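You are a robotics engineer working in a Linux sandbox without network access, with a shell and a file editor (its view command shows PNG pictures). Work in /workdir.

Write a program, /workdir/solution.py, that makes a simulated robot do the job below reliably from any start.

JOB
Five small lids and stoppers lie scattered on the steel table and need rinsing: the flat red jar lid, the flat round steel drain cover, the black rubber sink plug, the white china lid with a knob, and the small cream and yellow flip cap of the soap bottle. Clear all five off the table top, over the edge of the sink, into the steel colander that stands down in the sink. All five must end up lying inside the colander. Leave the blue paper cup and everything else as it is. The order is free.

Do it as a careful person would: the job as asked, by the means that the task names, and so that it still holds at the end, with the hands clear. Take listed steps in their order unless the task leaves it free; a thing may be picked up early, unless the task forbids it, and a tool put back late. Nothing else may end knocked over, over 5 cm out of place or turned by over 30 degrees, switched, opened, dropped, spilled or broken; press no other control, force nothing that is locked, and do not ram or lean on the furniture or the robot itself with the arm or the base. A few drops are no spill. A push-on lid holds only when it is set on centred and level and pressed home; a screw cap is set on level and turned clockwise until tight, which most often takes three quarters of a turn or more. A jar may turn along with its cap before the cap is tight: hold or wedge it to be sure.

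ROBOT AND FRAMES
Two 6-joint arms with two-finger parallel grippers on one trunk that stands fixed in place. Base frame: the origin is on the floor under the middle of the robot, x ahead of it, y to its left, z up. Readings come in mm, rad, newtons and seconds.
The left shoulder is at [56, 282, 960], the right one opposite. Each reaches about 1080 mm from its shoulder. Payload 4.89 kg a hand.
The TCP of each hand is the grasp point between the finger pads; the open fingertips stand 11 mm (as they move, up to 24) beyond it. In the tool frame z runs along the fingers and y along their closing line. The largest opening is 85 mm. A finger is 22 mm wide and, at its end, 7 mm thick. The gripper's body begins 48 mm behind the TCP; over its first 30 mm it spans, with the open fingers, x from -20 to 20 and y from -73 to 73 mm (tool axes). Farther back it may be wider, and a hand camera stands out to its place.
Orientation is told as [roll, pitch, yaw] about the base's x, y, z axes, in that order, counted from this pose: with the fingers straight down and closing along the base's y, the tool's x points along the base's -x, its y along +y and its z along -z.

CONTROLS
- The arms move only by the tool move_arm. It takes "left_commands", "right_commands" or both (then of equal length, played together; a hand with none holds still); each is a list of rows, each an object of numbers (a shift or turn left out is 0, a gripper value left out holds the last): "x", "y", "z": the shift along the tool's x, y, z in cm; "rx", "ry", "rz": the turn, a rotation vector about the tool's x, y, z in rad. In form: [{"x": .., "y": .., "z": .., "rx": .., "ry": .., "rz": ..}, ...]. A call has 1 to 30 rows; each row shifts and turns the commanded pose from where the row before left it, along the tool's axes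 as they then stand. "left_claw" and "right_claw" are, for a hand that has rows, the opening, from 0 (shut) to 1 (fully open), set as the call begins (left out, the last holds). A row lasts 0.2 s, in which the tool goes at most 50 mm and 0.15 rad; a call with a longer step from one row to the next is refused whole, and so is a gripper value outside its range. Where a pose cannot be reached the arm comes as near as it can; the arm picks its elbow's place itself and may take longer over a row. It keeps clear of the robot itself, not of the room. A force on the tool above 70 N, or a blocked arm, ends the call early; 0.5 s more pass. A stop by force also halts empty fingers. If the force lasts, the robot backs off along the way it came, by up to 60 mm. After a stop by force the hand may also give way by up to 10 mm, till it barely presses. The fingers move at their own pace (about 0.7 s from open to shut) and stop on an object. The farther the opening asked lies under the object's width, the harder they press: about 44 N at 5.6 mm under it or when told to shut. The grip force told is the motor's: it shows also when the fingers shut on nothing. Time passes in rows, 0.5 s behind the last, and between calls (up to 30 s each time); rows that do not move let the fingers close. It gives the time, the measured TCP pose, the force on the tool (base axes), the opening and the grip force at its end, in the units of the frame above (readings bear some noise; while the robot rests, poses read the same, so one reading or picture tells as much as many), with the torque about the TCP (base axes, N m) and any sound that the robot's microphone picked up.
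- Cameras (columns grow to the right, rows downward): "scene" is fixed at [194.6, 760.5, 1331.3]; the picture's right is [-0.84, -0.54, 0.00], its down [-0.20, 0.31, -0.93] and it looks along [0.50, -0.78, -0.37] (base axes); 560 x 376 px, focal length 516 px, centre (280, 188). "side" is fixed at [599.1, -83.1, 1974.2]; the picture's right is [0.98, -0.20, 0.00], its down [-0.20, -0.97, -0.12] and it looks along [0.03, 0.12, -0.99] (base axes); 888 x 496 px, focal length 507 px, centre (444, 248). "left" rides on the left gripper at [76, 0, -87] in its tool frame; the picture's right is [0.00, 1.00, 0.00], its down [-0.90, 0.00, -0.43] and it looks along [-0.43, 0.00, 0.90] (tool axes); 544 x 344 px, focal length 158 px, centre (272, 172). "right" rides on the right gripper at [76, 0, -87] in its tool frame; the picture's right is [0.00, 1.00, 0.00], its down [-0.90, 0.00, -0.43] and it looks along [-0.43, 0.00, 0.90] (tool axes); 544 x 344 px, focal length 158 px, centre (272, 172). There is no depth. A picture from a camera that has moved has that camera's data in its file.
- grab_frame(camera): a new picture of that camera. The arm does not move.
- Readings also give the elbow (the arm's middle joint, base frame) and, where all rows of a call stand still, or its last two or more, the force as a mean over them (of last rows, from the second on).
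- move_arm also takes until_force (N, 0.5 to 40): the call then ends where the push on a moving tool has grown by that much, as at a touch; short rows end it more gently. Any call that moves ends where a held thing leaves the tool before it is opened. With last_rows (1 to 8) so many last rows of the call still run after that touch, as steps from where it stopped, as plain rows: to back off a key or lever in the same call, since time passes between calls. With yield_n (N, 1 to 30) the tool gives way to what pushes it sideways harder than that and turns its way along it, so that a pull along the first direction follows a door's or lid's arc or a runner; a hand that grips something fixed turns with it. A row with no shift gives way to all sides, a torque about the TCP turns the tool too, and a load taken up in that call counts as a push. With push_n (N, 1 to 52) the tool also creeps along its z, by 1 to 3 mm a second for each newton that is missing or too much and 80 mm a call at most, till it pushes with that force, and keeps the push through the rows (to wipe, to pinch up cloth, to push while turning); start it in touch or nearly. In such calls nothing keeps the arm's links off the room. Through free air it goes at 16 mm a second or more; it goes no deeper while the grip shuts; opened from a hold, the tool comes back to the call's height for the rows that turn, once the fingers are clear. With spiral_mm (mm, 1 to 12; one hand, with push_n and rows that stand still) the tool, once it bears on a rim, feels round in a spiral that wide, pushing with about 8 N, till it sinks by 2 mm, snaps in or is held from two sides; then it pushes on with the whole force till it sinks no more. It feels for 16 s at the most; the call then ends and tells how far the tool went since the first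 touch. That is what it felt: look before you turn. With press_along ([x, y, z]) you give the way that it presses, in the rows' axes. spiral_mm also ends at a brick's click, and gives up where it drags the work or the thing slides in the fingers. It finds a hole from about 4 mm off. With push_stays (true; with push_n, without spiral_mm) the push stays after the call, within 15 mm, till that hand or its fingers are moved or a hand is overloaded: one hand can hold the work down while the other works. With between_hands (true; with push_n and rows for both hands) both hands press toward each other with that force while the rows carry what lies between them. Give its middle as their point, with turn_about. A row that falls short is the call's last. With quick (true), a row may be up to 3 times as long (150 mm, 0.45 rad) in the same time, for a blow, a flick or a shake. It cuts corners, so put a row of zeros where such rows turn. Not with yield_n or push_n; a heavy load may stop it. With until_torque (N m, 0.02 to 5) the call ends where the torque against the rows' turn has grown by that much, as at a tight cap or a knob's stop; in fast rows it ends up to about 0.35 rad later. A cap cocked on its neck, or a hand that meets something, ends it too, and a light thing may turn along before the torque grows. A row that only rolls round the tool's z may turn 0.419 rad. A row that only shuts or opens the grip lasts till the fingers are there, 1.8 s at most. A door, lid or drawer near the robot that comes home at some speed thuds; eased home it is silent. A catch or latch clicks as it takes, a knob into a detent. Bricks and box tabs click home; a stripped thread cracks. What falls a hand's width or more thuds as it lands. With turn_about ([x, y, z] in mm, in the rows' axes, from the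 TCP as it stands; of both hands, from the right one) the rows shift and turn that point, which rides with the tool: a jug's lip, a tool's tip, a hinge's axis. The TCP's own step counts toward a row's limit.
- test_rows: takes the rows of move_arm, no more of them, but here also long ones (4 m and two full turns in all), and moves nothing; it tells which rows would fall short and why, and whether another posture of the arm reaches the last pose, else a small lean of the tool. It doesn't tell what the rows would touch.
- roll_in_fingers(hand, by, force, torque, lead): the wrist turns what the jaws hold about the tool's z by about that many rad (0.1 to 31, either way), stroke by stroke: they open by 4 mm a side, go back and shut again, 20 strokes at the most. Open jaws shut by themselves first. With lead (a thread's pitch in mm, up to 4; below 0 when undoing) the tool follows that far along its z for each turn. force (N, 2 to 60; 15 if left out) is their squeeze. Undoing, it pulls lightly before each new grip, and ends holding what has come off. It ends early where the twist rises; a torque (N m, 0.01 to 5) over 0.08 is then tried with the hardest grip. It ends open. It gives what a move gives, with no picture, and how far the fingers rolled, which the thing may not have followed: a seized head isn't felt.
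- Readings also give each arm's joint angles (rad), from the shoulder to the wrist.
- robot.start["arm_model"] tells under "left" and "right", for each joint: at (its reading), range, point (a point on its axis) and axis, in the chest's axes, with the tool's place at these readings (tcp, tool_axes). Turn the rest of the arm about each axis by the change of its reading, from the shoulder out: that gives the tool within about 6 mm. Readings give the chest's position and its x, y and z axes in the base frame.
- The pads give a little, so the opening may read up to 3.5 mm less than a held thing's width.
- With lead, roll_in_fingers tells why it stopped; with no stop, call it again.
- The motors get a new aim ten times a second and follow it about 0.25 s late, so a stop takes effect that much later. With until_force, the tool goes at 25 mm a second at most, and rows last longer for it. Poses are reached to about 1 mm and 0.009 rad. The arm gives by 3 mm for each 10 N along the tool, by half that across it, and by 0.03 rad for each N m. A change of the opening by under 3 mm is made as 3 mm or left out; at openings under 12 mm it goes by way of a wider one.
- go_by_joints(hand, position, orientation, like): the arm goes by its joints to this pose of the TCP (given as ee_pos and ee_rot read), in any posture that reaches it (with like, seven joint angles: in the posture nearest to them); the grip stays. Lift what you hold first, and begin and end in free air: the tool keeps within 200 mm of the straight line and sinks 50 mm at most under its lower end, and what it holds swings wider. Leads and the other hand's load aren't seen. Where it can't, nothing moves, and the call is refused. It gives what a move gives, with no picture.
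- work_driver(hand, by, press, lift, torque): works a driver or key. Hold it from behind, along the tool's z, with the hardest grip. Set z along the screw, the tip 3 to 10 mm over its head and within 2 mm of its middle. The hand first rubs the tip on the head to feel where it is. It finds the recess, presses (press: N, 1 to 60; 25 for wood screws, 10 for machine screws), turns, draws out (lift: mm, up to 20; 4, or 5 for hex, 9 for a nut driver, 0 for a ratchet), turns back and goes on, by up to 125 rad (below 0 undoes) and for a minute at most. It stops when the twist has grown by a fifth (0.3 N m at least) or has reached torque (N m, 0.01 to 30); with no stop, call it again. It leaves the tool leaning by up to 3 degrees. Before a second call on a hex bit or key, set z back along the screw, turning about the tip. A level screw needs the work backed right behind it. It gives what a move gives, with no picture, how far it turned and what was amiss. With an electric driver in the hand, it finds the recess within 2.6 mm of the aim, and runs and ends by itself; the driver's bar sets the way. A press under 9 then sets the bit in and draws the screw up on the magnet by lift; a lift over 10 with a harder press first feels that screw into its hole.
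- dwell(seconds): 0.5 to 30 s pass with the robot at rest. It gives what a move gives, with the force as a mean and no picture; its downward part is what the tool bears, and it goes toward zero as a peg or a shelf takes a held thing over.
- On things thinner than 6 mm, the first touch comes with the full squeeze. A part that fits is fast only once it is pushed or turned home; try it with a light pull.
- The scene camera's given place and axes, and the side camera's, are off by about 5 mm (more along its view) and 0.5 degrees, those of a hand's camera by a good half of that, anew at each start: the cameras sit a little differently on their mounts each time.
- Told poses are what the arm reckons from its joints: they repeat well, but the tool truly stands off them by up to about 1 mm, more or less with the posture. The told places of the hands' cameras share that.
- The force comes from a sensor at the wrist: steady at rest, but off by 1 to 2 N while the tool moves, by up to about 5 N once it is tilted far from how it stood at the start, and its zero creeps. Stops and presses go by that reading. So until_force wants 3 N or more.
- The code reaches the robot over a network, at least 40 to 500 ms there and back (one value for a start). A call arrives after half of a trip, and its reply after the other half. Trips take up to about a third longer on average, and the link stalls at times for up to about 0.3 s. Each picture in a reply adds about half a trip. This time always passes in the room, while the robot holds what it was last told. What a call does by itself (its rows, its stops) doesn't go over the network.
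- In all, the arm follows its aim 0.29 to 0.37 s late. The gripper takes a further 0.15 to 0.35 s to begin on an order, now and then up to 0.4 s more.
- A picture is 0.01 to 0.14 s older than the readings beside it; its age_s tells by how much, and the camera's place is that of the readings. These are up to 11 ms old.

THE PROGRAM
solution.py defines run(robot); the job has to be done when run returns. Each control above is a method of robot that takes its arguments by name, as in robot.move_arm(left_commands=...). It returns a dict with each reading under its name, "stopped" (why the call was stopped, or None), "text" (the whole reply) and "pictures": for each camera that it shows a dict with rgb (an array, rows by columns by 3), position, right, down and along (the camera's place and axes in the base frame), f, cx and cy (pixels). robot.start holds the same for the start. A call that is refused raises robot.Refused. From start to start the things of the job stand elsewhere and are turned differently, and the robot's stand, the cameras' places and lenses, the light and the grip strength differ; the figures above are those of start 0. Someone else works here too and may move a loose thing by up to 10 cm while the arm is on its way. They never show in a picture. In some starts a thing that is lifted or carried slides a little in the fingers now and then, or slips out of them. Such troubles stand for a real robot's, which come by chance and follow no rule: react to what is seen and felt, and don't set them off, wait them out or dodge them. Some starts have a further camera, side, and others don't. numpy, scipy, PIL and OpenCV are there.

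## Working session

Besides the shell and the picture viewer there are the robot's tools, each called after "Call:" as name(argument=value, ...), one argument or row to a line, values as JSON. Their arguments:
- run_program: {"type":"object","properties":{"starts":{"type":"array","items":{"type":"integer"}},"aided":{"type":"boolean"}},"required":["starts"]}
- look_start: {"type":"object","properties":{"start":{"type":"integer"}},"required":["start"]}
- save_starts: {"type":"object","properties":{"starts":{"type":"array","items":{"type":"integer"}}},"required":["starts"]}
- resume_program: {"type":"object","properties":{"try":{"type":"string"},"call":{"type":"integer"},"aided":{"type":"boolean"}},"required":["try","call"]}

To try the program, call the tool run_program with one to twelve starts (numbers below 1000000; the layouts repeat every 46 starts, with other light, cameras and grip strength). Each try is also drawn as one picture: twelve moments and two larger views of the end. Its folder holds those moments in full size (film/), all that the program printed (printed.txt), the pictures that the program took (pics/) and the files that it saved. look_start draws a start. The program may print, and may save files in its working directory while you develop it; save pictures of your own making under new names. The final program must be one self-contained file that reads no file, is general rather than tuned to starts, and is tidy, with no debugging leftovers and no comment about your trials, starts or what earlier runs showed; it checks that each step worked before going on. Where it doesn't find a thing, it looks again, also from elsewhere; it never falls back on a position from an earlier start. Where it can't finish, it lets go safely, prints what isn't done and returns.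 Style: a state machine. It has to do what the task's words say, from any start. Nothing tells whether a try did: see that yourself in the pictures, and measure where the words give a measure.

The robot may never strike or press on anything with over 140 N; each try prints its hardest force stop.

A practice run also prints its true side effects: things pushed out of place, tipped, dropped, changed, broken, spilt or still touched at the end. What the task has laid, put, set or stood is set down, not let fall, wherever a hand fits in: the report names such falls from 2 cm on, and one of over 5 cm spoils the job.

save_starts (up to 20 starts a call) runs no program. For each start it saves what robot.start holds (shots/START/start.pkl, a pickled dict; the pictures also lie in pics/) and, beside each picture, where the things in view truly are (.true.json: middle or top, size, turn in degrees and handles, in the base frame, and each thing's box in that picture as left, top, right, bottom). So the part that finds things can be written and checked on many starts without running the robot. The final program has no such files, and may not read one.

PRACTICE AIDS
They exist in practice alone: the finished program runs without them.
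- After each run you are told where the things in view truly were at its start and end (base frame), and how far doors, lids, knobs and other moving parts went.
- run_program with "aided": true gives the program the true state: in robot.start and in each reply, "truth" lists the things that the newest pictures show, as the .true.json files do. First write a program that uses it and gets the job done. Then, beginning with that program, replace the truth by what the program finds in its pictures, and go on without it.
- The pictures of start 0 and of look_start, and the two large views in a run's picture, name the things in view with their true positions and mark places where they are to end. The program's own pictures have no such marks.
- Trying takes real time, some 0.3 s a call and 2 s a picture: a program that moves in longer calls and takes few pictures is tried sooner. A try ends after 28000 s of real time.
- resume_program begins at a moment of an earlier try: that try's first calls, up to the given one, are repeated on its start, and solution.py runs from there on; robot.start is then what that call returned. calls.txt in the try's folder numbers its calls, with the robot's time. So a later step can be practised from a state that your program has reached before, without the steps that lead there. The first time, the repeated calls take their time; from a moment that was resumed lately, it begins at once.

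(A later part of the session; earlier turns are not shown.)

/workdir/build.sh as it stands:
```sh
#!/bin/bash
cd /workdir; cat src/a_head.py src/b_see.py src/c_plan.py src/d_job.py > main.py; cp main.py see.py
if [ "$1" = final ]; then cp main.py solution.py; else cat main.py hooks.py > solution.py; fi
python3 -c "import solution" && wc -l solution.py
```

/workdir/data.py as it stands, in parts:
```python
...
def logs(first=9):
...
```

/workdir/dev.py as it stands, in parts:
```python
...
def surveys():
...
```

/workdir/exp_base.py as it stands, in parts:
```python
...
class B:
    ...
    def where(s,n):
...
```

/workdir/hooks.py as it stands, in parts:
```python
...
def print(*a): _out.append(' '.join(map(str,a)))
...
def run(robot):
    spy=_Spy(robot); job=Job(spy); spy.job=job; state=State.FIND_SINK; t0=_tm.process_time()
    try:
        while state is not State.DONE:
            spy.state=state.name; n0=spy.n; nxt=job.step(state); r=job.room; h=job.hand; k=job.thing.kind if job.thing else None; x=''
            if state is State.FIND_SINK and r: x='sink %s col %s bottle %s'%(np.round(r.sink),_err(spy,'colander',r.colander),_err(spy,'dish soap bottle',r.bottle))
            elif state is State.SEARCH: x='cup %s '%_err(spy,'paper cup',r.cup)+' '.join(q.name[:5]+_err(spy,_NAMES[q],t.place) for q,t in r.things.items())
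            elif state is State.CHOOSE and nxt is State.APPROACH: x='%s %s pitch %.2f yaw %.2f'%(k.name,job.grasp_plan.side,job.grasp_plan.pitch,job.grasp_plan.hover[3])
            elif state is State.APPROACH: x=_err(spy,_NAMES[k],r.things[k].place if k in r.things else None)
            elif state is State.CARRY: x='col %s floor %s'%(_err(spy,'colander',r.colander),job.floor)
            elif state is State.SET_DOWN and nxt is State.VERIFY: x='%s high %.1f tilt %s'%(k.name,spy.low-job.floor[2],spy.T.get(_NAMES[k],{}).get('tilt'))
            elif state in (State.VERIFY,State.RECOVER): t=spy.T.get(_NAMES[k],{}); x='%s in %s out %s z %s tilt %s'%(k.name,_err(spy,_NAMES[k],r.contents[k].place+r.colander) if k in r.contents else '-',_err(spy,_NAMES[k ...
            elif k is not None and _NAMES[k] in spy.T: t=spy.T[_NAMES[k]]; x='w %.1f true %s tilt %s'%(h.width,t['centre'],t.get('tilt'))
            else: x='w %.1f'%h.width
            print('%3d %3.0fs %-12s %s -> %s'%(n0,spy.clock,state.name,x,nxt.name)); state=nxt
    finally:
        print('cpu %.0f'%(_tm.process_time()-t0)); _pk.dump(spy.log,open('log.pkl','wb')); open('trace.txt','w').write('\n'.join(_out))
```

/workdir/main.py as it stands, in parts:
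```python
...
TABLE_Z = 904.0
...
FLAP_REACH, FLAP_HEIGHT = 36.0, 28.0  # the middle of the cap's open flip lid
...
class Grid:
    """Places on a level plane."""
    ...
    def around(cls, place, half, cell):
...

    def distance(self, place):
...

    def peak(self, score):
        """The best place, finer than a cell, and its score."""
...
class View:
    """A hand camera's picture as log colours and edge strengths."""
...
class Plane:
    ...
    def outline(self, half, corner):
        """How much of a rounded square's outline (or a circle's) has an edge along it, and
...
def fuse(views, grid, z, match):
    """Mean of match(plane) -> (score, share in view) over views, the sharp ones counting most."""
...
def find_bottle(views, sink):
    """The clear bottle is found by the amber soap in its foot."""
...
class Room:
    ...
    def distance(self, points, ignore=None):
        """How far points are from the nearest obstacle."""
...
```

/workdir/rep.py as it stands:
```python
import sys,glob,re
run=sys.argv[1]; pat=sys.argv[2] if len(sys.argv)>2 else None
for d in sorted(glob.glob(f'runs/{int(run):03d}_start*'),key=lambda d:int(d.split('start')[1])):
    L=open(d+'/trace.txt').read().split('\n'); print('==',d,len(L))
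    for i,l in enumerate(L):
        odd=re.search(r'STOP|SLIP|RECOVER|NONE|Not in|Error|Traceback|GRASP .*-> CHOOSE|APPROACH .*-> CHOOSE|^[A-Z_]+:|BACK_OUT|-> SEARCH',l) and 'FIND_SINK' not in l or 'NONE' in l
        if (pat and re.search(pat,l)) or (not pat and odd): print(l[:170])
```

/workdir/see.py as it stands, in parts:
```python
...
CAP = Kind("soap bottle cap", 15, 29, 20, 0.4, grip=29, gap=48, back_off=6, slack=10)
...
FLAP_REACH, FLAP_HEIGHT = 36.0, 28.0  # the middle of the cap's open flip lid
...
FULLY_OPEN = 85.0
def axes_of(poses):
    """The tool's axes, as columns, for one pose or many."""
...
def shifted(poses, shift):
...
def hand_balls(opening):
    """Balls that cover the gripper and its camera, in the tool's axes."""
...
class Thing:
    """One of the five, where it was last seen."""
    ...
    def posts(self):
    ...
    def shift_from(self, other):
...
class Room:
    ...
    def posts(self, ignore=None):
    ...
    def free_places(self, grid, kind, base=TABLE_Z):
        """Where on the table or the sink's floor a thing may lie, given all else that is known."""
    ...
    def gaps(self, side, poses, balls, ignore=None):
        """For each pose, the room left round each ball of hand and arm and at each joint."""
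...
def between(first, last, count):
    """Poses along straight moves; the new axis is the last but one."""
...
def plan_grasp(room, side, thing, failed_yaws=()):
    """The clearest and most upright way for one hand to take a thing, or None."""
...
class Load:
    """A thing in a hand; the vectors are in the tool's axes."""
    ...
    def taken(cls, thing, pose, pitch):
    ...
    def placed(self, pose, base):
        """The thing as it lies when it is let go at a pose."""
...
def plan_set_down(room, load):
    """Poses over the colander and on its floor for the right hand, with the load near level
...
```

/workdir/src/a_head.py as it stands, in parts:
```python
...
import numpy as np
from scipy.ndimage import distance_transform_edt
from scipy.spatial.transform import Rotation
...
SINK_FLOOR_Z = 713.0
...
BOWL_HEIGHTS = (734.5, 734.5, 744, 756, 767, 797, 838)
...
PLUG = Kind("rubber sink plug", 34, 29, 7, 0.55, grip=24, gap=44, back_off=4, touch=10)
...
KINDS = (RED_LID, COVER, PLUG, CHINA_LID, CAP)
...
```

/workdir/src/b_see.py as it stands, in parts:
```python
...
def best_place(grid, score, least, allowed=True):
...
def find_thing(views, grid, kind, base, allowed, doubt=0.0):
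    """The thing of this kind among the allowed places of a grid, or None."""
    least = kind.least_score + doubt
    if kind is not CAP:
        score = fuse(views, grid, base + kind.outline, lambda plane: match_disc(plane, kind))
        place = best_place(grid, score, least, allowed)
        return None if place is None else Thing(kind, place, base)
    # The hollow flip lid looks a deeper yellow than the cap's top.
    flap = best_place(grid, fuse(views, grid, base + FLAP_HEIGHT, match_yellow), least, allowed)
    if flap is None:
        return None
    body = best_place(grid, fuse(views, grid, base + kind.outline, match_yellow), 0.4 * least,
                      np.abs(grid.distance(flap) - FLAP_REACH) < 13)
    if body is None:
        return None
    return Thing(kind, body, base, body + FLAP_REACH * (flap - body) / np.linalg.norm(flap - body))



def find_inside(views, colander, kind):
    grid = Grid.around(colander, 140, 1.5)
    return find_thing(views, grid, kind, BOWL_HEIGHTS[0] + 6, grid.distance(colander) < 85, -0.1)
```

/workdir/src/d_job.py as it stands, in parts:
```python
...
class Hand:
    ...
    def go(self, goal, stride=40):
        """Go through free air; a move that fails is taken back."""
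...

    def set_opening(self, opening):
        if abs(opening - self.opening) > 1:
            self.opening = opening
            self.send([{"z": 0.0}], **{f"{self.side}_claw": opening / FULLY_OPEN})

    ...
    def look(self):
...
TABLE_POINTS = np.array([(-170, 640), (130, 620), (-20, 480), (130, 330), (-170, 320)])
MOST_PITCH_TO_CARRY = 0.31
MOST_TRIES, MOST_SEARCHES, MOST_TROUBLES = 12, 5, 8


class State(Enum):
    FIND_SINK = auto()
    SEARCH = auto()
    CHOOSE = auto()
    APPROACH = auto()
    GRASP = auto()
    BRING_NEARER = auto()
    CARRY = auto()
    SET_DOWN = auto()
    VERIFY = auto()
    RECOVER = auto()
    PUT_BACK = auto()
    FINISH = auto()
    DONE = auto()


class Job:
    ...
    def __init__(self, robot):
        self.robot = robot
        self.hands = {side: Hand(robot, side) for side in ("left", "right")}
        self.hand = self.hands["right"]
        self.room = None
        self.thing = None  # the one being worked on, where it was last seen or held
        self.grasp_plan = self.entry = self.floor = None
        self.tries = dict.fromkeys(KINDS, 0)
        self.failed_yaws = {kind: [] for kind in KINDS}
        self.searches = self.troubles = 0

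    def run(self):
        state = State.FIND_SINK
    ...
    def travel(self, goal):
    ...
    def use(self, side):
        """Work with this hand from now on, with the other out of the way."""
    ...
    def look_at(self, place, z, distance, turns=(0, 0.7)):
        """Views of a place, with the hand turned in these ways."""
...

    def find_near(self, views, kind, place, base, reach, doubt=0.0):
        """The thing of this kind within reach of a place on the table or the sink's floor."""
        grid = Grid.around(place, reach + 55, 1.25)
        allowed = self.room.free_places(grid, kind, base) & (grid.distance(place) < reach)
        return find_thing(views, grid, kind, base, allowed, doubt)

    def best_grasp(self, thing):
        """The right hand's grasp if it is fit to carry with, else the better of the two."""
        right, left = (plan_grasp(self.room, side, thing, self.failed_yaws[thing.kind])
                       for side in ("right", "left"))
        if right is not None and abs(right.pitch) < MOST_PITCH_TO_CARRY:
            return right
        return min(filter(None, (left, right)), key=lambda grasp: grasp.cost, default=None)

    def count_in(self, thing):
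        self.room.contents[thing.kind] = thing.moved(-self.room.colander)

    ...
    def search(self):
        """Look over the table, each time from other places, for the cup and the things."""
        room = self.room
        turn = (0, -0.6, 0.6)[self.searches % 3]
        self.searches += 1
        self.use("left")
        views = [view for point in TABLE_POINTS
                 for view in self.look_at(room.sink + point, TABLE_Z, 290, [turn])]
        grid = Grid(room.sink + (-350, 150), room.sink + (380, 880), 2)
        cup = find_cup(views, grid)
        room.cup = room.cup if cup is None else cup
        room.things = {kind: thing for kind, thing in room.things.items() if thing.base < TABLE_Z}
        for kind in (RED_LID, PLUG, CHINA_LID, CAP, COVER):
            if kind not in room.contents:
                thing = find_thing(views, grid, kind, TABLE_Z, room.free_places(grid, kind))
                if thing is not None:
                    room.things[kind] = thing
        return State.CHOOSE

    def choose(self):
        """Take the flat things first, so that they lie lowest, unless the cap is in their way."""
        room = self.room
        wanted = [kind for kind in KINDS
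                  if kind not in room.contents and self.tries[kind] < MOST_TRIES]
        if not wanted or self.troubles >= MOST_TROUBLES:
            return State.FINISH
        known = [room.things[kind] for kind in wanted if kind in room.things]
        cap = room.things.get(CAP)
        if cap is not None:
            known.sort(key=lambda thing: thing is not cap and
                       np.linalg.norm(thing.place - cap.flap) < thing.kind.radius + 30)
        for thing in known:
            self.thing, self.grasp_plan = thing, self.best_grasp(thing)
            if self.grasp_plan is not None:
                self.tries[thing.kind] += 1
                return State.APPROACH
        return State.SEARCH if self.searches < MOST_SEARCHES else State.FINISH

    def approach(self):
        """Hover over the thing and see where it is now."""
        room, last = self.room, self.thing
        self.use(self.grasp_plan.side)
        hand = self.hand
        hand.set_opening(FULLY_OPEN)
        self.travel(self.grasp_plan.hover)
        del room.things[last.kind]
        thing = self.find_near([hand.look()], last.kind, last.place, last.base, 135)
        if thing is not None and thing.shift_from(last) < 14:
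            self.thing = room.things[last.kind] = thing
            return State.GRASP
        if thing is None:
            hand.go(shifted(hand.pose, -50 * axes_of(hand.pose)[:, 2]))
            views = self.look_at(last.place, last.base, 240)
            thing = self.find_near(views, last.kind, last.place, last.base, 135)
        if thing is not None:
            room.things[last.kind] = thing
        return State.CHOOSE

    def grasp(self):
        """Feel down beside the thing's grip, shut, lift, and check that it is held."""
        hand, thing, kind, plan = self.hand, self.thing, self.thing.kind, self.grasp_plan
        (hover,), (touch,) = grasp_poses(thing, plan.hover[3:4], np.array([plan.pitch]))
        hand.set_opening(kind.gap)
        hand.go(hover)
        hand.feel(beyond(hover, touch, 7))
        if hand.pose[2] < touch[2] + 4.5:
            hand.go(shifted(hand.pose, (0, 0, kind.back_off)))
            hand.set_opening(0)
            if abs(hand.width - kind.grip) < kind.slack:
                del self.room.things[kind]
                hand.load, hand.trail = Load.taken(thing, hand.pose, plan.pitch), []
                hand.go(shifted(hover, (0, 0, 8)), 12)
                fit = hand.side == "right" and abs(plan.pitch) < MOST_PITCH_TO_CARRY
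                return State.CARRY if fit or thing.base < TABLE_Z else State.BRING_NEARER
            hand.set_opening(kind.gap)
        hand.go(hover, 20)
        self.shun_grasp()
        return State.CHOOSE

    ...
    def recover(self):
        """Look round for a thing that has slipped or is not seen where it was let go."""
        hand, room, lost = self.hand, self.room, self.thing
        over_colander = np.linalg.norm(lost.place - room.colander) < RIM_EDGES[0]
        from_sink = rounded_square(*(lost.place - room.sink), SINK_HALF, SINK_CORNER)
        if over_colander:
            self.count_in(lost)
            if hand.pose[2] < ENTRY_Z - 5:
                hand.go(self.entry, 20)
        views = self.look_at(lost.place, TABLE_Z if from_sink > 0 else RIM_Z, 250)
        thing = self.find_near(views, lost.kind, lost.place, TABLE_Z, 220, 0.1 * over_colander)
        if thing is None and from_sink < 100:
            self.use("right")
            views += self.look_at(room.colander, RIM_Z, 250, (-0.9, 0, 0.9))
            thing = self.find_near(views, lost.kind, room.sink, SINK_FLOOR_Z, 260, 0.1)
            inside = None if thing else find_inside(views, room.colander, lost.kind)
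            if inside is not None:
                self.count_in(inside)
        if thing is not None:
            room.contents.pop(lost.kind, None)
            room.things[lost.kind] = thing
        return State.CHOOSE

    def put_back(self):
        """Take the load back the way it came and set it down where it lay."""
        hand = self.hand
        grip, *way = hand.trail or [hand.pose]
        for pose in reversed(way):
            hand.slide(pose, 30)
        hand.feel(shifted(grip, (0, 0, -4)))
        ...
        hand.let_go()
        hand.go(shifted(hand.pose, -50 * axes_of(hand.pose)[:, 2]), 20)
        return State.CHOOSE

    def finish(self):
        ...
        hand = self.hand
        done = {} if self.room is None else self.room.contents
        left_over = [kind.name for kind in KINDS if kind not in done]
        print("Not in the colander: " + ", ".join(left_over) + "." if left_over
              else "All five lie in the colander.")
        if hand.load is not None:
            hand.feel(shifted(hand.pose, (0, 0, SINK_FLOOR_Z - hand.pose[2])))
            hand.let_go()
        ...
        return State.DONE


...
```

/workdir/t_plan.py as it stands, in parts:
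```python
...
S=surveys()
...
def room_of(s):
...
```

```bash
cd /workdir && cat > t_cap.py <<'EOF'
from main import *; from data import *; import dev, sys
def cases():
    for d,L in logs(7):
        grp=[]
        for i,e in enumerate(L):
            t=e['truth'].get('soap bottle cap')
            if t is None or t['centre'][2]<900 or e['laden']: continue
            if e['state'] in('APPROACH','LOOK_AGAIN','RECOVER') and e['kind']=='soap bottle cap': yield d,e['state']+e['side'],[e['pic']],t
            elif e['state']=='SEARCH':
                grp.append(e['pic'])
                if len(grp)==5: yield d,'SEARCH',grp,t; grp=[]
def new(views,grid,base,allowed,least=0.4,dbg=False):
    score=fuse(views,grid,base+24,match_yellow)
    a,sa=grid.peak(np.where(allowed,score,-1))
    b,sb=grid.peak(np.where(np.abs(grid.distance(a)-40)<16,score,-1))
    top=fuse(views,grid,base+20,match_yellow); fl=fuse(views,grid,base+FLAP_HEIGHT,match_yellow)
    foot=fuse(views,grid,base+1,lambda p:p.outline(15,15))
    out=[]
    for x,y in((a,b),(b,a)):
        flap,s1=grid.peak(np.where(grid.distance(x)<12,fl,-1)); body,s2=grid.peak(np.where(grid.distance(y)<12,top,-1))
        f=foot[grid.distance(body)<5].max()
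        out.append((flap,body,s1,s2,f,np.linalg.norm(flap-body)))
    return out
if __name__=='__main__':
  for d,tag,pics,t in cases():
    c=np.array(t['centre'][:2]); g=Grid.around(c,110,1.25 if tag!='SEARCH' else 2); V=[View(p) for p in pics]
    o=new(V,g,TABLE_Z,g.distance(c)<80)
    print(d,tag[:9].ljust(9),'tilt',t['tilt'],' | '.join('e%s yaw%4d s %.2f %.2f foot %.2f d %.0f'%(np.round(b-c).astype(int),(np.degrees(np.arctan2(*(f-b)[::-1]))-t['yaw']+180)%360-180,s1,s2,ft,dd) for f,b,s1,s2,ft,dd in o))
EOF
python3 t_cap.py
```

```text
008_start0 SEARCH    tilt 0 e[-5  2] yaw   2 s 0.88 0.73 foot 0.35 d 37 | e[  0 -40] yaw-170 s 0.65 0.74 foot 0.02 d 46
009_start0 SEARCH    tilt 0 e[-5  2] yaw   1 s 0.88 0.73 foot 0.39 d 37 | e[  0 -39] yaw-170 s 0.65 0.75 foot 0.14 d 45
009_start0 APPROACHr tilt 0 e[-2 -4] yaw   0 s 1.07 0.83 foot 0.16 d 35 | e[  3 -35] yaw-155 s 0.76 1.11 foot 0.16 d 26
009_start1 SEARCH    tilt 0 e[-3  3] yaw   3 s 0.94 0.65 foot 0.37 d 38 | e[  4 -38] yaw-163 s 0.59 0.72 foot 0.08 d 46
009_start1 APPROACHl tilt 0 e[0 3] yaw   4 s 1.09 0.80 foot 0.51 d 40 | e[ 11 -47] yaw-163 s 0.76 1.08 foot -0.01 d 58
009_start1 APPROACHr tilt 34 e[ 1 -3] yaw   6 s 1.04 0.96 foot 0.31 d 40 | e[  9 -39] yaw-174 s 0.90 1.13 foot 0.52 d 33
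009_start2 SEARCH    tilt 0 e[2 2] yaw   1 s 1.06 0.76 foot 0.40 d 37 | e[  4 -41] yaw-174 s 0.59 0.92 foot 0.09 d 48
009_start2 APPROACHr tilt 0 e[-1 -5] yaw  -1 s 0.95 0.78 foot 0.11 d 34 | e[  1 -34] yaw-167 s 0.73 1.00 foot 0.27 d 21
009_start3 SEARCH    tilt 0 e[-1 -1] yaw   3 s 0.88 0.72 foot 0.35 d 38 | e[  6 -40] yaw-164 s 0.72 0.67 foot -0.02 d 45
009_start3 APPROACHl tilt 0 e[0 2] yaw   4 s 1.04 0.80 foot 0.38 d 42 | e[ 10 -51] yaw-165 s 0.75 1.02 foot 0.18 d 61
009_start3 APPROACHl tilt 0 e[0 1] yaw   4 s 1.10 0.80 foot 0.47 d 42 | e[ 10 -54] yaw-166 s 0.76 1.08 foot 0.14 d 63
009_start3 APPROACHr tilt 0 e[2 2] yaw   1 s 1.07 0.67 foot 0.56 d 35 | e[ 28 -31] yaw-174 s 0.63 1.10 foot 0.31 d 47
009_start4 SEARCH    tilt 0 e[-5  5] yaw   2 s 0.92 0.59 foot 0.25 d 36 | e[  2 -37] yaw-164 s 0.40 0.98 foot 0.02 d 46
009_start4 APPROACHl tilt 0 e[-4  6] yaw   3 s 1.09 0.70 foot 0.35 d 37 | e[  4 -40] yaw-165 s 0.65 1.10 foot 0.10 d 54
009_start4 APPROACHr tilt 0 e[-1  4] yaw   1 s 1.20 0.75 foot 0.36 d 37 | e[ 22 -34] yaw-173 s 0.71 1.22 foot 0.18 d 50
009_start5 SEARCH    tilt 0 e[-3  1] yaw   1 s 0.90 0.63 foot 0.38 d 36 | e[  0 -39] yaw-173 s 0.51 0.90 foot 0.18 d 43
009_start6 SEARCH    tilt 0 e[3 0] yaw   0 s 1.11 0.86 foot 0.42 d 37 | e[  5 -42] yaw-175 s 0.69 1.03 foot 0.16 d 47
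009_start6 APPROACHr tilt 0 e[-1  0] yaw   0 s 1.14 0.84 foot 0.22 d 34 | e[ -1 -31] yaw-178 s 0.77 1.20 foot 0.42 d 25
009_start7 SEARCH    tilt 0 e[1 2] yaw   0 s 0.99 0.70 foot 0.50 d 38 | e[  2 -39] yaw-177 s 0.64 0.79 foot 0.20 d 44
009_start7 APPROACHr tilt 0 e[-1 -1] yaw   0 s 1.11 0.83 foot 0.27 d 34 | e[  0 -32] yaw-175 s 0.76 1.16 foot 0.48 d 25
012_start1 SEARCH    tilt 0 e[-4  3] yaw   4 s 0.94 0.62 foot 0.31 d 38 | e[  4 -38] yaw-162 s 0.57 0.72 foot 0.07 d 45
012_start1 APPROACHl tilt 0 e[1 4] yaw   4 s 1.15 0.82 foot 0.45 d 43 | e[ 10 -53] yaw-167 s 0.78 1.17 foot 0.07 d 66
012_start1 APPROACHl tilt 0 e[0 4] yaw   6 s 1.11 0.88 foot 0.37 d 39 | e[ 12 -42] yaw-159 s 0.79 1.10 foot 0.05 d 53
012_start1 APPROACHl tilt 0 e[1 3] yaw   5 s 1.11 0.81 foot 0.49 d 42 | e[ 11 -52] yaw-166 s 0.76 1.12 foot 0.08 d 65
012_start1 APPROACHl tilt 0 e[0 4] yaw   6 s 1.10 0.87 foot 0.33 d 39 | e[ 12 -42] yaw-159 s 0.78 1.09 foot 0.11 d 53
012_start1 APPROACHl tilt 0 e[1 3] yaw   4 s 1.12 0.82 foot 0.45 d 43 | e[ 10 -52] yaw-166 s 0.77 1.13 foot 0.12 d 65
012_start1 APPROACHr tilt 0 e[-4  4] yaw   0 s 1.14 0.40 foot 0.51 d 37 | e[ 19 -34] yaw-177 s 0.38 1.17 foot 0.35 d 48
012_start13 SEARCH    tilt 0 e[-6  0] yaw   1 s 1.03 0.76 foot 0.50 d 36 | e[ -3 -39] yaw-174 s 0.71 0.89 foot 0.18 d 44
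012_start13 APPROACHr tilt 0 e[-5 -4] yaw   0 s 1.14 0.76 foot 0.08 d 34 | e[ -1 -34] yaw-164 s 0.70 1.22 foot 0.43 d 23
012_start18 SEARCH    tilt 0 e[-2 -2] yaw  -1 s 0.98 0.66 foot 0.43 d 35 | e[ -4 -39] yaw 177 s 0.62 0.83 foot 0.26 d 40
012_start18 APPROACHr tilt 0 e[ 0 -4] yaw   0 s 1.07 0.89 foot 0.29 d 35 | e[  1 -37] yaw-175 s 0.83 1.11 foot 0.47 d 28
012_start20 SEARCH    tilt 0 e[-5  2] yaw   3 s 0.83 0.66 foot 0.36 d 37 | e[  4 -40] yaw-160 s 0.53 0.82 foot 0.01 d 49
012_start20 APPROACHl tilt 0 e[  0 -37] yaw  24 s 0.93 0.50 foot 0.01 d 5 | e[ 13 -59] yaw-147 s 0.92 0.90 foot 0.18 d 26
012_start20 APPROACHr tilt 0 e[ 2 -3] yaw   5 s 0.86 0.82 foot 0.41 d 37 | e[ 20 -39] yaw-133 s 0.74 0.74 foot 0.04 d 48
012_start20 APPROACHl tilt 0 e[  1 -38] yaw  17 s 0.95 0.51 foot 0.00 d 5 | e[ 15 -59] yaw-144 s 0.96 0.96 foot 0.21 d 25
012_start20 APPROACHr tilt 0 e[ 2 -3] yaw   7 s 0.87 0.84 foot 0.44 d 38 | e[ 28 -42] yaw-131 s 0.76 0.76 foot 0.01 d 55
012_start20 APPROACHl tilt 0 e[  1 -38] yaw  18 s 0.97 0.50 foot 0.02 d 5 | e[ 15 -60] yaw-144 s 0.97 0.96 foot 0.18 d 26
012_start20 APPROACHr tilt 0 e[ 2 -3] yaw   9 s 0.87 0.82 foot 0.42 d 39 | e[ 29 -42] yaw-129 s 0.75 0.77 foot -0.05 d 56
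012_start20 APPROACHl tilt 0 e[  1 -38] yaw  13 s 0.95 0.50 foot 0.04 d 5 | e[ 15 -60] yaw-145 s 0.95 0.94 foot 0.29 d 26
012_start20 APPROACHr tilt 0 e[ 3 -3] yaw  11 s 0.87 0.83 foot 0.41 d 40 | e[ 31 -43] yaw-129 s 0.75 0.77 foot -0.04 d 58
012_start20 APPROACHl tilt 0 e[-7  4] yaw  10 s 0.95 0.65 foot 0.39 d 46 | e[ 13 -58] yaw-157 s 0.58 0.95 foot 0.30 d 75
012_start20 APPROACHr tilt 0 e[ 26 -42] yaw-131 s 0.77 0.75 foot 0.00 d 54 | e[ 2 -3] yaw   5 s 0.87 0.83 foot 0.45 d 38
012_start20 APPROACHl tilt 0 e[  1 -38] yaw  18 s 0.93 0.49 foot 0.03 d 5 | e[ 15 -60] yaw-144 s 0.94 0.93 foot 0.24 d 26
012_start20 APPROACHr tilt 0 e[ 2 -3] yaw   9 s 0.87 0.84 foot 0.44 d 39 | e[ 29 -42] yaw-130 s 0.76 0.77 foot -0.01 d 56
012_start22 SEARCH    tilt 0 e[-3  1] yaw   0 s 0.97 0.71 foot 0.44 d 37 | e[ -2 -41] yaw-179 s 0.57 0.89 foot 0.10 d 46
012_start22 APPROACHr tilt 0 e[-3 -5] yaw   0 s 1.01 0.80 foot 0.29 d 33 | e[ -3 -35] yaw-176 s 0.74 1.06 foot 0.54 d 25
012_start25 SEARCH    tilt 0 e[-2  4] yaw   1 s 1.00 0.73 foot 0.47 d 38 | e[  2 -38] yaw-173 s 0.65 0.80 foot 0.14 d 47
012_start25 APPROACHr tilt 0 e[ 2 -5] yaw   0 s 1.15 0.84 foot 0.18 d 34 | e[  4 -35] yaw-166 s 0.76 1.23 foot 0.43 d 23
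012_start26 SEARCH    tilt 0 e[-5  0] yaw   1 s 0.92 0.67 foot 0.41 d 39 | e[ -2 -42] yaw-173 s 0.57 0.71 foot 0.04 d 46
012_start26 APPROACHr tilt 0 e[ 2 -5] yaw   0 s 1.07 0.73 foot 0.11 d 34 | e[  7 -35] yaw-157 s 0.68 1.12 foot 0.23 d 23
012_start29 SEARCH    tilt 0 e[1 3] yaw   1 s 1.08 0.77 foot 0.28 d 36 | e[  5 -38] yaw-173 s 0.60 1.09 foot 0.20 d 45
012_start29 APPROACHr tilt 0 e[ 2 -5] yaw   0 s 1.02 0.82 foot 0.18 d 34 | e[  3 -34] yaw-171 s 0.76 1.08 foot 0.27 d 20
012_start5 SEARCH    tilt 0 e[-3  1] yaw   2 s 0.90 0.65 foot 0.42 d 36 | e[  0 -39] yaw-171 s 0.53 0.91 foot 0.21 d 42
012_start5 APPROACHl tilt 0 e[-3  2] yaw   0 s 1.24 0.84 foot 0.52 d 36 | e[ -1 -41] yaw-176 s 0.80 1.25 foot 0.27 d 47
012_start5 APPROACHr tilt 0 e[ 1 -2] yaw   0 s 0.99 0.54 foot 0.54 d 39 | e[ 35 -34] yaw-177 s 0.53 0.99 foot 0.31 d 52
012_start6 SEARCH    tilt 0 e[3 0] yaw   0 s 1.09 0.87 foot 0.44 d 37 | e[  5 -42] yaw-174 s 0.69 1.00 foot 0.16 d 47
012_start6 APPROACHr tilt 0 e[-1 -1] yaw   0 s 1.18 0.86 foot 0.24 d 34 | e[ -1 -32] yaw-178 s 0.78 1.23 foot 0.52 d 27
012_start9 SEARCH    tilt 0 e[-2  1] yaw   1 s 0.95 0.76 foot 0.38 d 37 | e[  2 -41] yaw-173 s 0.63 0.82 foot 0.14 d 46
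012_start9 APPROACHr tilt 0 e[-4 -5] yaw   0 s 1.03 0.81 foot 0.03 d 34 | e[  0 -35] yaw-161 s 0.74 1.09 foot 0.27 d 23
```

```bash
cd /workdir && cat > t_cap2.py <<'EOF'
from t_cap import *
def find_cap(views,grid,base,allowed,least=0.4):
    high,low=(fuse(views,grid,base+z,match_yellow) for z in (FLAP_HEIGHT,CAP.outline))
    flap=best_place(grid,high,least,allowed)
    if flap is None: return None
    summits=low>=cv2.dilate(low,np.ones((int(20/grid.cell)|1,)*2,'u1'))-0.03
    off=np.abs(grid.distance(flap)-FLAP_REACH)
    body=best_place(grid,low-off/40,0.4*least,summits&(off<13))
    return flap,body
for d,tag,pics,t in cases():
    c=np.array(t['centre'][:2]); g=Grid.around(c,110,1.25 if tag!='SEARCH' else 2); V=[View(p) for p in pics]
    f,b=find_cap(V,g,TABLE_Z,g.distance(c)<80)
    if b is None: print(d,tag,'NONE',f-c); continue
    y=(np.degrees(np.arctan2(*(f-b)[::-1]))-t['yaw']+180)%360-180
    if np.linalg.norm(b-c)>6 or abs(y)>10: print(d,tag[:9].ljust(9),'tilt',t['tilt'],np.round(b-c),int(y),np.linalg.norm(f-b).round())
EOF
python3 t_cap2.py
```

```text
009_start4 SEARCH    tilt 0 [-6.  5.] 3 36.0
009_start4 APPROACHl tilt 0 [-4.  6.] 3 36.0
012_start20 APPROACHl tilt 0 [ 15. -63.] -147 27.0
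012_start20 APPROACHl tilt 0 [ 17. -63.] -144 27.0
012_start20 APPROACHl tilt 0 [ 17. -63.] -144 27.0
012_start20 APPROACHl tilt 0 [ 17. -63.] -145 27.0
012_start20 APPROACHl tilt 0 [ 15. -61.] -144 26.0
012_start20 APPROACHl tilt 0 [ 17. -63.] -144 27.0
```

```bash
cd /workdir && python3 - <<'EOF'
p='src/b_see.py'; s=open(p).read()
i=s.index("    # The hollow flip lid looks")
j=s.index("def find_inside")
s=s[:i]+'''    # The hollow flip lid looks a deeper yellow than the cap's top.
    high, low = (fuse(views, grid, base + z, match_yellow) for z in (FLAP_HEIGHT, kind.outline))
    flap = best_place(grid, high, least, allowed)
    if flap is None:
        return None
    summits = low > maximum_filter(low, int(20 / grid.cell) | 1) - 0.03
    off = np.abs(grid.distance(flap) - FLAP_REACH)
    body = best_place(grid, low - off / 80, 0.3 * least, allowed & summits & (off < 13))
    if body is None:
        return None
    return Thing(kind, body, base, body + FLAP_REACH * (flap - body) / np.linalg.norm(flap - body))


def find_inside(views, colander, kind):
    """The thing of this kind in the colander, where it stands out less than on the table."""
    grid = Grid.around(colander, 140, 1.5)
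    doubt = -0.35 if kind is PLUG else -0.05
    return find_thing(views, grid, kind, BOWL_HEIGHTS[0] + 6, grid.distance(colander) < 95, doubt)
'''
open(p,'w').write(s)
p='src/a_head.py'; s=open(p).read()
s=s.replace("import distance_transform_edt","import distance_transform_edt, maximum_filter")
open(p,'w').write(s)
p='src/d_job.py'; s=open(p).read()
i=s.index("    def find_near("); j=s.index("    def best_grasp")
s=s[:i]+'''    def find_near(self, views, last, reach, doubt=0.0):
        """A thing within reach of where it was, on the table or on the sink's floor."""
        grid = Grid.around(last.place, reach + 90, 1.25)
        near = np.min([grid.distance(post[:2]) for post in last.posts()], 0) < reach
        free = self.room.free_places(grid, last.kind, last.base)
        return find_thing(views, grid, last.kind, last.base, near & free, doubt)

'''+s[j:]
i=s.index("    def approach("); j=s.index("    def grasp(")
s=s[:i]+'''    def approach(self):
        """Hover over the thing and see that it is still there."""
        self.use(self.grasp_plan.side)
        self.hand.set_opening(FULLY_OPEN)
        self.travel(self.grasp_plan.hover)
        thing = self.find_near([self.hand.look()], self.thing, 20)
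        if thing is None or thing.shift_from(self.thing) > MOST_SHIFT:
            return State.LOOK_AGAIN
        self.thing = self.room.things[thing.kind] = thing
        return State.GRASP

    def look_again(self):
        """Draw back and seek the thing round its old place."""
        hand, room, last = self.hand, self.room, self.thing
        hand.draw_back()
        del room.things[last.kind]
        thing = self.find_near(self.look_at(last.place, last.base, 220), last, 135)
        if thing is None:
            return State.CHOOSE
        self.thing = room.things[last.kind] = thing
        if thing.shift_from(last) > MOST_SHIFT:
            return State.CHOOSE
        self.travel(self.grasp_plan.hover)
        return State.GRASP

'''+s[j:]
s=s.replace("    APPROACH = auto()\n","    APPROACH = auto()\n    LOOK_AGAIN = auto()\n")
s=s.replace("MOST_PITCH_TO_CARRY = 0.31\n","MOST_PITCH_TO_CARRY = 0.31\nMOST_SHIFT = 14.0  # a thing that has moved farther needs a new plan\n")
s=s.replace('''    def set_opening(''','''    def draw_back(self):
        self.go(shifted(self.pose, -50 * axes_of(self.pose)[:, 2]), 25)

    def set_opening(''')
s=s.replace("        hand.go(shifted(hand.pose, -50 * axes_of(hand.pose)[:, 2]), 20)\n","        hand.draw_back()\n")
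s=s.replace("self.find_near(views, lost.kind, lost.place, TABLE_Z, 220, 0.1 * over_colander)","self.find_near(views, Thing(lost.kind, lost.place), 220, 0.1 * over_colander)")
s=s.replace("self.find_near(views, lost.kind, room.sink, SINK_FLOOR_Z, 260, 0.1)","self.find_near(views, Thing(lost.kind, room.sink, SINK_FLOOR_Z), 260, 0.1)")
s=s.replace('''            room.contents.pop(lost.kind, None)
''','')
s=s.replace('''                del self.room.things[kind]
''','''                del self.room.things[kind]
                self.room.contents.pop(kind, None)
                self.table_seen = False
''')
s=s.replace('''        self.searches = self.troubles = 0
''','''        self.searches = self.troubles = 0
        self.table_seen = False  # since the last thing was taken up
''')
s=s.replace('''            if kind not in room.contents:
                thing = find_thing(views, grid, kind, TABLE_Z, room.free_places(grid, kind))
                if thing is not None:
                    room.things[kind] = thing
''','''            doubt = 0.1 if kind in room.contents else 0
            thing = find_thing(views, grid, kind, TABLE_Z, room.free_places(grid, kind), doubt)
            if thing is not None:
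                room.things[kind] = thing
        self.table_seen = True
''')
s=s.replace('''        wanted = [kind for kind in KINDS
                  if kind not in room.contents and self.tries[kind] < MOST_TRIES]
        if not wanted or self.troubles >= MOST_TROUBLES:
            return State.FINISH
''','''        wanted = [kind for kind in self.left_over() if self.tries[kind] < MOST_TRIES]
        if self.troubles >= MOST_TROUBLES:
            return State.FINISH
''')
s=s.replace('''        return State.SEARCH if self.searches < MOST_SEARCHES else State.FINISH
''','''        look = (wanted or not self.table_seen) and self.searches < MOST_SEARCHES
        return State.SEARCH if look else State.FINISH
''')
s=s.replace('''    def count_in(self, thing):''','''    def left_over(self):
        room = self.room
        return [kind for kind in KINDS
                if room is None or kind in room.things or kind not in room.contents]

    def count_in(self, thing):''')
s=s.replace('''        done = {} if self.room is None else self.room.contents
        left_over = [kind.name for kind in KINDS if kind not in done]
        print("Not in the colander: " + ", ".join(left_over) + "." if left_over
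              else "All five lie in the colander.")
''','''        names = ", ".join(kind.name for kind in self.left_over())
        print(f"Not in the colander: {names}." if names else "All five lie in the colander.")
''')
s=s.replace("MOST_TRIES, MOST_SEARCHES, MOST_TROUBLES = 12, 5, 8","MOST_TRIES, MOST_SEARCHES, MOST_TROUBLES = 12, 7, 8")
open(p,'w').write(s)
p='hooks.py'; s=open(p).read()
s=s.replace("elif state is State.APPROACH:","elif state in (State.APPROACH,State.LOOK_AGAIN):")
open(p,'w').write(s)
p='rep.py'; s=open(p).read()
s=s.replace("APPROACH .*-> CHOOSE|","LOOK_AGAIN|Trouble|PUT_BACK|SEARCH .*[a-z]\\[.*NEVER|").replace("|-> SEARCH","")
open(p,'w').write(s)
EOF
./build.sh; cat t_plan.py | head -30; cat t_plan2.py
```

```text
1225 solution.py
from dev import *; from see import *
import time,sys
S=surveys()
N={RED_LID:'red jar lid',COVER:'steel drain cover',PLUG:'sink plug',CHINA_LID:'sugar bowl lid',CAP:'soap bottle cap'}
def room_of(s):
    T=s['truth']; r=Room(s['sink']+(5,1)); c=lambda n: np.array(T[n]['centre'][:2])
    r.colander=c('colander'); r.cup=c('paper cup')
    if 'dish soap bottle' in T: r.bottle=c('dish soap bottle')
    for k,n in N.items(): r.things[k]=Thing(k,c(n),flap=c(n)+(0,-36) if k is CAP else None)
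    return r
if __name__=='__main__':
  # kinematics check
  for m in S[3]['moves'][:12:2]:
    for side in ('left','right'):
        p=pose_of(side,m[side+'_ee_pos'],m[side+'_ee_rot']); c,r,l=arm_balls(side,p[None],axes_of(p[None]))
        print(side,p.round(2),(c[0,-1]-m[side+'_elbow']).round(),l.round(),m[side+'_joint angles'][-1])
  for i,s in S.items():
    r=room_of(s); out=''; t0=time.time()
    for k in KINDS:
        t=r.things[k]; g={h:plan_grasp(r,h,t) for h in ('right','left')}
        out+=' | '+' '.join('%s%5.2f c%.1f'%(h[0],x.pitch,x.cost) if x else h[0]+' --       ' for h,x in g.items())
    print('%2d'%i,out,'%.1f'%(time.time()-t0))
from t_plan import *
ids=[int(a) for a in sys.argv[1:]] or list(S)
for i in ids:
    s=S[i]; r=room_of(s); out=''; t0=time.time()
    for k in KINDS:
      try:
        t=r.things.pop(k); g=plan_grasp(r,'right',t); tag='  '
        if g is None or abs(g.pitch)>.31:
            g=plan_grasp(r,'left',t); load=Load.taken(t,g.touch,g.pitch); over,at=plan_staging(r,'left',load)
            plan_path(r,'left',g.hover,over,np.vstack([hand_balls(k.grip),load.balls]))
            t=load.placed(at,TABLE_Z); g=plan_grasp(r,'right',t); tag='* '
        load=Load.taken(t,g.touch,g.pitch); e,f=plan_set_down(r,load)
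        balls=np.vstack([hand_balls(k.grip),load.balls])
        p=plan_path(r,'right',g.hover,e,balls); 
        m=min(r.gaps('right',between(a,b,40),balls)[:,:-3].min() for a,b in zip([g.hover]+p,p))
        m2=r.gaps('right',between(e,f,40),hand_balls(k.gap))[:,10:-3].min()
        c=load.placed(shifted(f,(*-r.colander,0)),0); r.contents[k]=c
        tilt=np.arccos(min(1,(axes_of(f)@load.up)[2]))
        out+='|%s%3.0f,%3.0f t%.2f g%2.0f/%2.0f n%d'%(tag,*c.place,tilt,m,m2,len(p))
      except NoWay as ex: out+='| %s'%ex
    print('%2d'%i,out,'%.0fs'%(time.time()-t0),flush=True)
```

```bash
cd /workdir && cat > t_sd.py <<'EOF'
from t_plan import *
import see
ids=[int(a) for a in sys.argv[1:]] or list(S)
rng=np.random.default_rng(1)
for i in ids:
  for rep in range(3):
    s=S[i]; r=room_of(s); out=''; t0=time.time()
    if rep and r.bottle is not None: r.bottle=r.bottle+rng.normal(size=2)*8; r.colander=r.colander+rng.normal(size=2)*3
    for k in KINDS:
      try:
        t=Thing(k,r.sink+(-170,340),flap=r.sink+(-170,304) if k is CAP else None); r.things={}
        g=plan_grasp(r,'right',t)
        load=Load.taken(t,g.touch,g.pitch); e,f=plan_set_down(r,load)
        m2=r.gaps('right',between(e,f,40),hand_balls(k.gap))[:,10:-3]
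        c=load.placed(shifted(f,(*-r.colander,0)),0); r.contents[k]=c
        tilt=np.arccos(min(1,(axes_of(f)@load.up)[2])); foot=(f[:3]+axes_of(f)@load.foot)[2]-734.5
        out+='|r%2.0f h%3.0f t%.2f g%2.0f(%d)'%(np.linalg.norm(c.place),foot,tilt,m2.min(),m2.min(0).argmin()+10)
      except NoWay as ex: out+='| %s'%ex
    print('%2d'%i,out,'%.0fs'%(time.time()-t0),flush=True)
EOF
python3 t_sd.py 29 25 13 18 5 9; python3 - <<'EOF'
import sys; sys.argv=['x']
from t_plan import *
for i,s in S.items():
    r=room_of(s); print(i,r.sink,r.colander-r.sink,None if r.bottle is None else r.bottle-r.sink,s['truth'].get('dish soap bottle',{}).get('yaw'),s['truth'].get('dish soap bottle',{}).get('size'),end='\n' if i%2 else '   ')
EOF
```

```text
29 |r70 h 98 t0.22 g 3(28)|r71 h 96 t0.53 g 7(29)|r41 h 25 t0.39 g 0(18)|r40 h 32 t0.39 g 0(29)|r45 h 58 t0.66 g 0(10) 3s
29 |r54 h 30 t0.34 g-1(29)|r71 h 96 t0.37 g 6(27)|r38 h 22 t0.35 g 0(18)|r37 h 26 t0.44 g 2(18)|r70 h 95 t0.21 g 0(16) 3s
29 |r70 h 98 t0.20 g 4(28)|r72 h 98 t0.26 g 4(28)|r40 h 24 t0.38 g 0(18)|r35 h 25 t0.43 g 2(18)|r45 h 58 t0.65 g 1(10) 3s
25 |r31 h 25 t0.72 g 0(30)|r71 h 97 t0.50 g 1(27)|r40 h 25 t0.38 g 0(18)|r40 h 28 t0.50 g 1(28)|r46 h 51 t0.49 g 0(16) 3s
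25 |r32 h 25 t0.72 g 0(30)|r33 h 23 t0.74 g 0(30)|r40 h 26 t0.40 g 0(18)|r41 h 31 t0.50 g 0(30)|r50 h 52 t0.50 g 0(16) 3s
25 |r32 h 25 t0.72 g 0(30)|r34 h 23 t0.72 g 0(30)|r39 h 24 t0.38 g 0(18)|r42 h 28 t0.52 g 0(18)|r49 h 52 t0.47 g 0(16) 3s
13 |r34 h  5 t0.07 g12(29)|r35 h  1 t0.05 g11(16)|r36 h 10 t0.08 g11(16)|r36 h 16 t0.03 g14(29)|r35 h  3 t0.21 g 8(16) 3s
13 |r35 h  5 t0.07 g11(29)|r34 h  1 t0.06 g 9(16)|r36 h 10 t0.09 g11(16)|r36 h 17 t0.03 g13(29)|r35 h  4 t0.21 g 7(16) 3s
13 |r34 h  5 t0.10 g12(29)|r34 h  2 t0.08 g 9(16)|r37 h 12 t0.07 g11(16)|r36 h 18 t0.05 g13(29)|r34 h  4 t0.21 g 7(16) 3s
18 |r33 h 13 t0.40 g 3(29)|r36 h 10 t0.34 g 1(29)|r38 h 19 t0.19 g 8(28)|r36 h 13 t0.37 g 4(28)|r35 h  7 t0.45 g 2(29) 2s
18 |r32 h 10 t0.29 g 3(29)|r35 h  5 t0.17 g 2(16)|r36 h 15 t0.11 g10(28)|r36 h 12 t0.27 g 3(28)|r33 h  6 t0.37 g 5(29) 2s
18 |r33 h 14 t0.42 g 1(29)|r34 h 12 t0.39 g 1(29)|r36 h 16 t0.23 g 6(28)|r38 h 15 t0.45 g 4(29)|r35 h  9 t0.33 g 1(29) 2s
 5 |r33 h  8 t0.28 g 7(18)|r34 h  7 t0.26 g 2(16)|r36 h 12 t0.15 g 7(22)|r35 h 12 t0.33 g 3(22)|r34 h  6 t0.25 g 6(22) 2s
 5 |r33 h 10 t0.33 g 5(26)|r34 h  8 t0.33 g 5(22)|r36 h 15 t0.14 g 8(22)|r36 h 11 t0.32 g 8(22)|r34 h  9 t0.40 g 5(22) 3s
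 5 |r33 h  6 t0.22 g 9(22)|r36 h  5 t0.19 g 7(22)|r36 h 11 t0.14 g11(22)|r37 h 16 t0.13 g 8(22)|r34 h  5 t0.27 g 6(22) 2s
 9 |r34 h  7 t0.19 g 5(18)|r34 h  6 t0.22 g 4(22)|r35 h 12 t0.12 g 9(22)|r37 h 16 t0.20 g 6(22)|r35 h  7 t0.31 g 7(22) 2s
 9 |r34 h  7 t0.14 g 7(22)|r34 h  5 t0.19 g 7(22)|r35 h 11 t0.10 g11(22)|r36 h 16 t0.18 g 6(22)|r34 h  6 t0.28 g 8(22) 2s
 9 |r34 h  7 t0.19 g 5(18)|r34 h  6 t0.23 g 4(22)|r35 h 12 t0.12 g 8(22)|r37 h 16 t0.20 g 6(22)|r34 h  7 t0.32 g 5(22) 2s
1 [ 795. -237.] [42. 43.] None None None
2 [ 795. -237.] [10. 52.] [-121. -258.] 60.0 [103.0, 59.0, 250.0]   3 [ 795. -287.] [71. 21.] [ -23. -269.] 143.0 [103.0, 59.0, 250.0]
4 [ 795. -237.] [21. 22.] [-186. -279.] -163.0 [103.0, 59.0, 250.0]   5 [ 845. -237.] [-13. -38.] [-149. -247.] 88.0 [103.0, 59.0, 250.0]
6 [ 745. -337.] [ -5. -41.] [-151. -255.] -86.0 [103.0, 59.0, 250.0]   7 [ 745. -337.] [ 36. -39.] [-183. -240.] -83.0 [103.0, 59.0, 250.0]
8 [ 745. -337.] [ 13. -32.] [-121. -266.] 36.0 [103.0, 59.0, 250.0]   9 [ 795. -237.] [-26. -32.] [-153. -255.] -55.0 [103.0, 59.0, 250.0]
10 [ 795. -287.] [51. 39.] [-251. -251.] -58.0 [103.0, 59.0, 250.0]   11 [ 845. -337.] [10. 35.] [ -71. -270.] -26.0 [103.0, 59.0, 250.0]
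12 [ 795. -287.] [-19.  -5.] [-156. -240.] 22.0 [103.0, 59.0, 250.0]   13 [ 845. -287.] [ 35. -30.] [-246.  -48.] 123.0 [103.0, 59.0, 250.0]
14 [ 795. -337.] [-32.  25.] [-213. -227.] 123.0 [103.0, 59.0, 250.0]   15 [ 745. -287.] [46. 22.] [ -15. -257.] 85.0 [103.0, 59.0, 250.0]
16 [ 795. -337.] [30. 21.] [ -32. -261.] 115.0 [103.0, 59.0, 250.0]   17 [ 795. -287.] [14.  9.] [-109. -235.] -33.0 [103.0, 59.0, 250.0]
18 [ 745. -287.] [ 33. -28.] [-235. -195.] -143.0 [103.0, 59.0, 250.0]   19 [ 795. -287.] [-27.  -8.] [-149. -250.] -80.0 [103.0, 59.0, 250.0]
20 [ 845. -337.] [10. -3.] [ -68. -259.] -121.0 [103.0, 59.0, 250.0]   21 [ 845. -237.] [ 6. 38.] [ -80. -265.] 172.0 [103.0, 59.0, 250.0]
22 [ 745. -287.] [10. 34.] [ -31. -260.] -54.0 [103.0, 59.0, 250.0]   23 [ 795. -337.] [-2. 52.] [ -68. -251.] -98.0 [103.0, 59.0, 250.0]
24 [ 745. -287.] [ 37. -42.] [ -19. -259.] -53.0 [103.0, 59.0, 250.0]   25 [ 795. -287.] [25. 21.] [-247. -128.] 170.0 [103.0, 59.0, 250.0]
26 [ 795. -237.] [  6. -43.] [-111. -269.] 97.0 [103.0, 59.0, 250.0]   27 [ 745. -237.] [ 6. -2.] [ -57. -263.] 113.0 [103.0, 59.0, 250.0]
28 [ 845. -287.] [-29. -11.] [  39. -265.] 103.0 [103.0, 59.0, 250.0]   29 [ 845. -287.] [ 63. -29.] [-254. -127.] 81.0 [103.0, 59.0, 250.0]
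46 [ 745. -287.] [29. 27.] [ -55. -266.] 49.0 [103.0, 59.0, 250.0]   
```

```bash
cd /workdir && cat > t_bot.py <<'EOF'
from main import *; from data import *; import dev
out=[]
for i,s in dev.surveys().items():
    if 'dish soap bottle' in s['truth']: out.append((str(i),[s['pics']['R%d'%k] for k in range(1,6)],s['truth']['dish soap bottle'],s['sink']+(5,1)))
for d,L in logs(9):
    e=L[-1]
    if 'dish soap bottle' in e['truth']: out.append((d,[x['pic'] for x in L[:5]],e['truth']['dish soap bottle'],e['sink']))
if __name__=='__main__':
  for d,pics,t,sink in sorted(out,key=lambda o:o[2]['centre'][1]-o[3][1]):
    b=find_bottle([View(p) for p in pics],sink); c=np.array(t['centre'][:2]); print(d,(c-sink).round(),int(t['yaw']),None if b is None else (b-c).round(),end='  |  ')
EOF
python3 t_bot.py
```

```text
009_start4 [-185. -282.] -163 [-6. 16.]  |  4 [-186. -279.] -163 [11. 13.]  |  009_start3 [ -25. -272.] 143 [-1. -2.]  |  11 [ -71. -270.] -26 [-0. -8.]  |  009_start1 [ 286. -270.] 87 [-2.  8.]  |  012_start1 [ 286. -269.] 87 [-2.  8.]  |  3 [ -23. -269.] 143 [-4. -1.]  |  26 [-111. -269.] 97 [  8. -13.]  |  8 [-121. -266.] 36 [10.  8.]  |  46 [ -55. -266.] 49 [16.  8.]  |  012_start22 [ -32. -266.] -54 [5. 0.]  |  21 [ -80. -265.] 172 [-15.  -1.]  |  28 [  39. -265.] 103 [10. -1.]  |  012_start26 [-109. -265.] 97 [ 7. -9.]  |  009_start0 [ -51. -264.] 49 [-4. 10.]  |  27 [ -57. -263.] 113 [  6. -11.]  |  16 [ -32. -261.] 115 [  5. -13.]  |  22 [ -31. -260.] -54 [ 4. -2.]  |  20 [ -68. -259.] -121 [-3. 17.]  |  24 [ -19. -259.] -53 [  4. -19.]  |  2 [-121. -258.] 60 [14.  4.]  |  009_start2 [-121. -257.] 60 [10. 11.]  |  15 [ -15. -257.] 85 [12. -5.]  |  012_start20 [ -69. -257.] -121 [-6. 15.]  |  012_start9 [-150. -255.] -55 [-2. -7.]  |  6 [-151. -255.] -86 [  4.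 -15.]  |  9 [-153. -255.] -55 [-7. -7.]  |  012_start6 [-152. -255.] -86 [ 9. -7.]  |  009_start6 [-152. -255.] -86 [ 9. -7.]  |  10 [-251. -251.] -58 [-16.  -7.]  |  23 [ -68. -251.] -98 [17. -7.]  |  19 [-149. -250.] -80 [  3. -16.]  |  5 [-149. -247.] 88 [14. -7.]  |  012_start5 [-152. -246.] 88 [13.  1.]  |  009_start5 [-151. -246.] 88 [12.  0.]  |  7 [-183. -240.] -83 [  0. -18.]  |  12 [-156. -240.] 22 [13.  6.]  |  009_start7 [-186. -239.] -83 [  7. -14.]  |  17 [-109. -235.] -33 [-6. -3.]  |  14 [-213. -227.] 123 [-10. -11.]  |  18 [-235. -195.] -143 [ 12. -11.]  |  012_start18 [-231. -195.] -143 [16.  1.]  |  25 [-247. -128.] 170 [-12. -10.]  |  29 [-254. -127.] 81 [  3. -11.]  |  012_start25 [-244. -127.] 170 [-19. -11.]  |  012_start29 [-252. -123.] 81 [ 1. -3.]  |  012_start13 [-242.  -53.] 123 [-5.  3.]  |  13 [-246.  -48.] 123 [-13.  -2.]  |  
```

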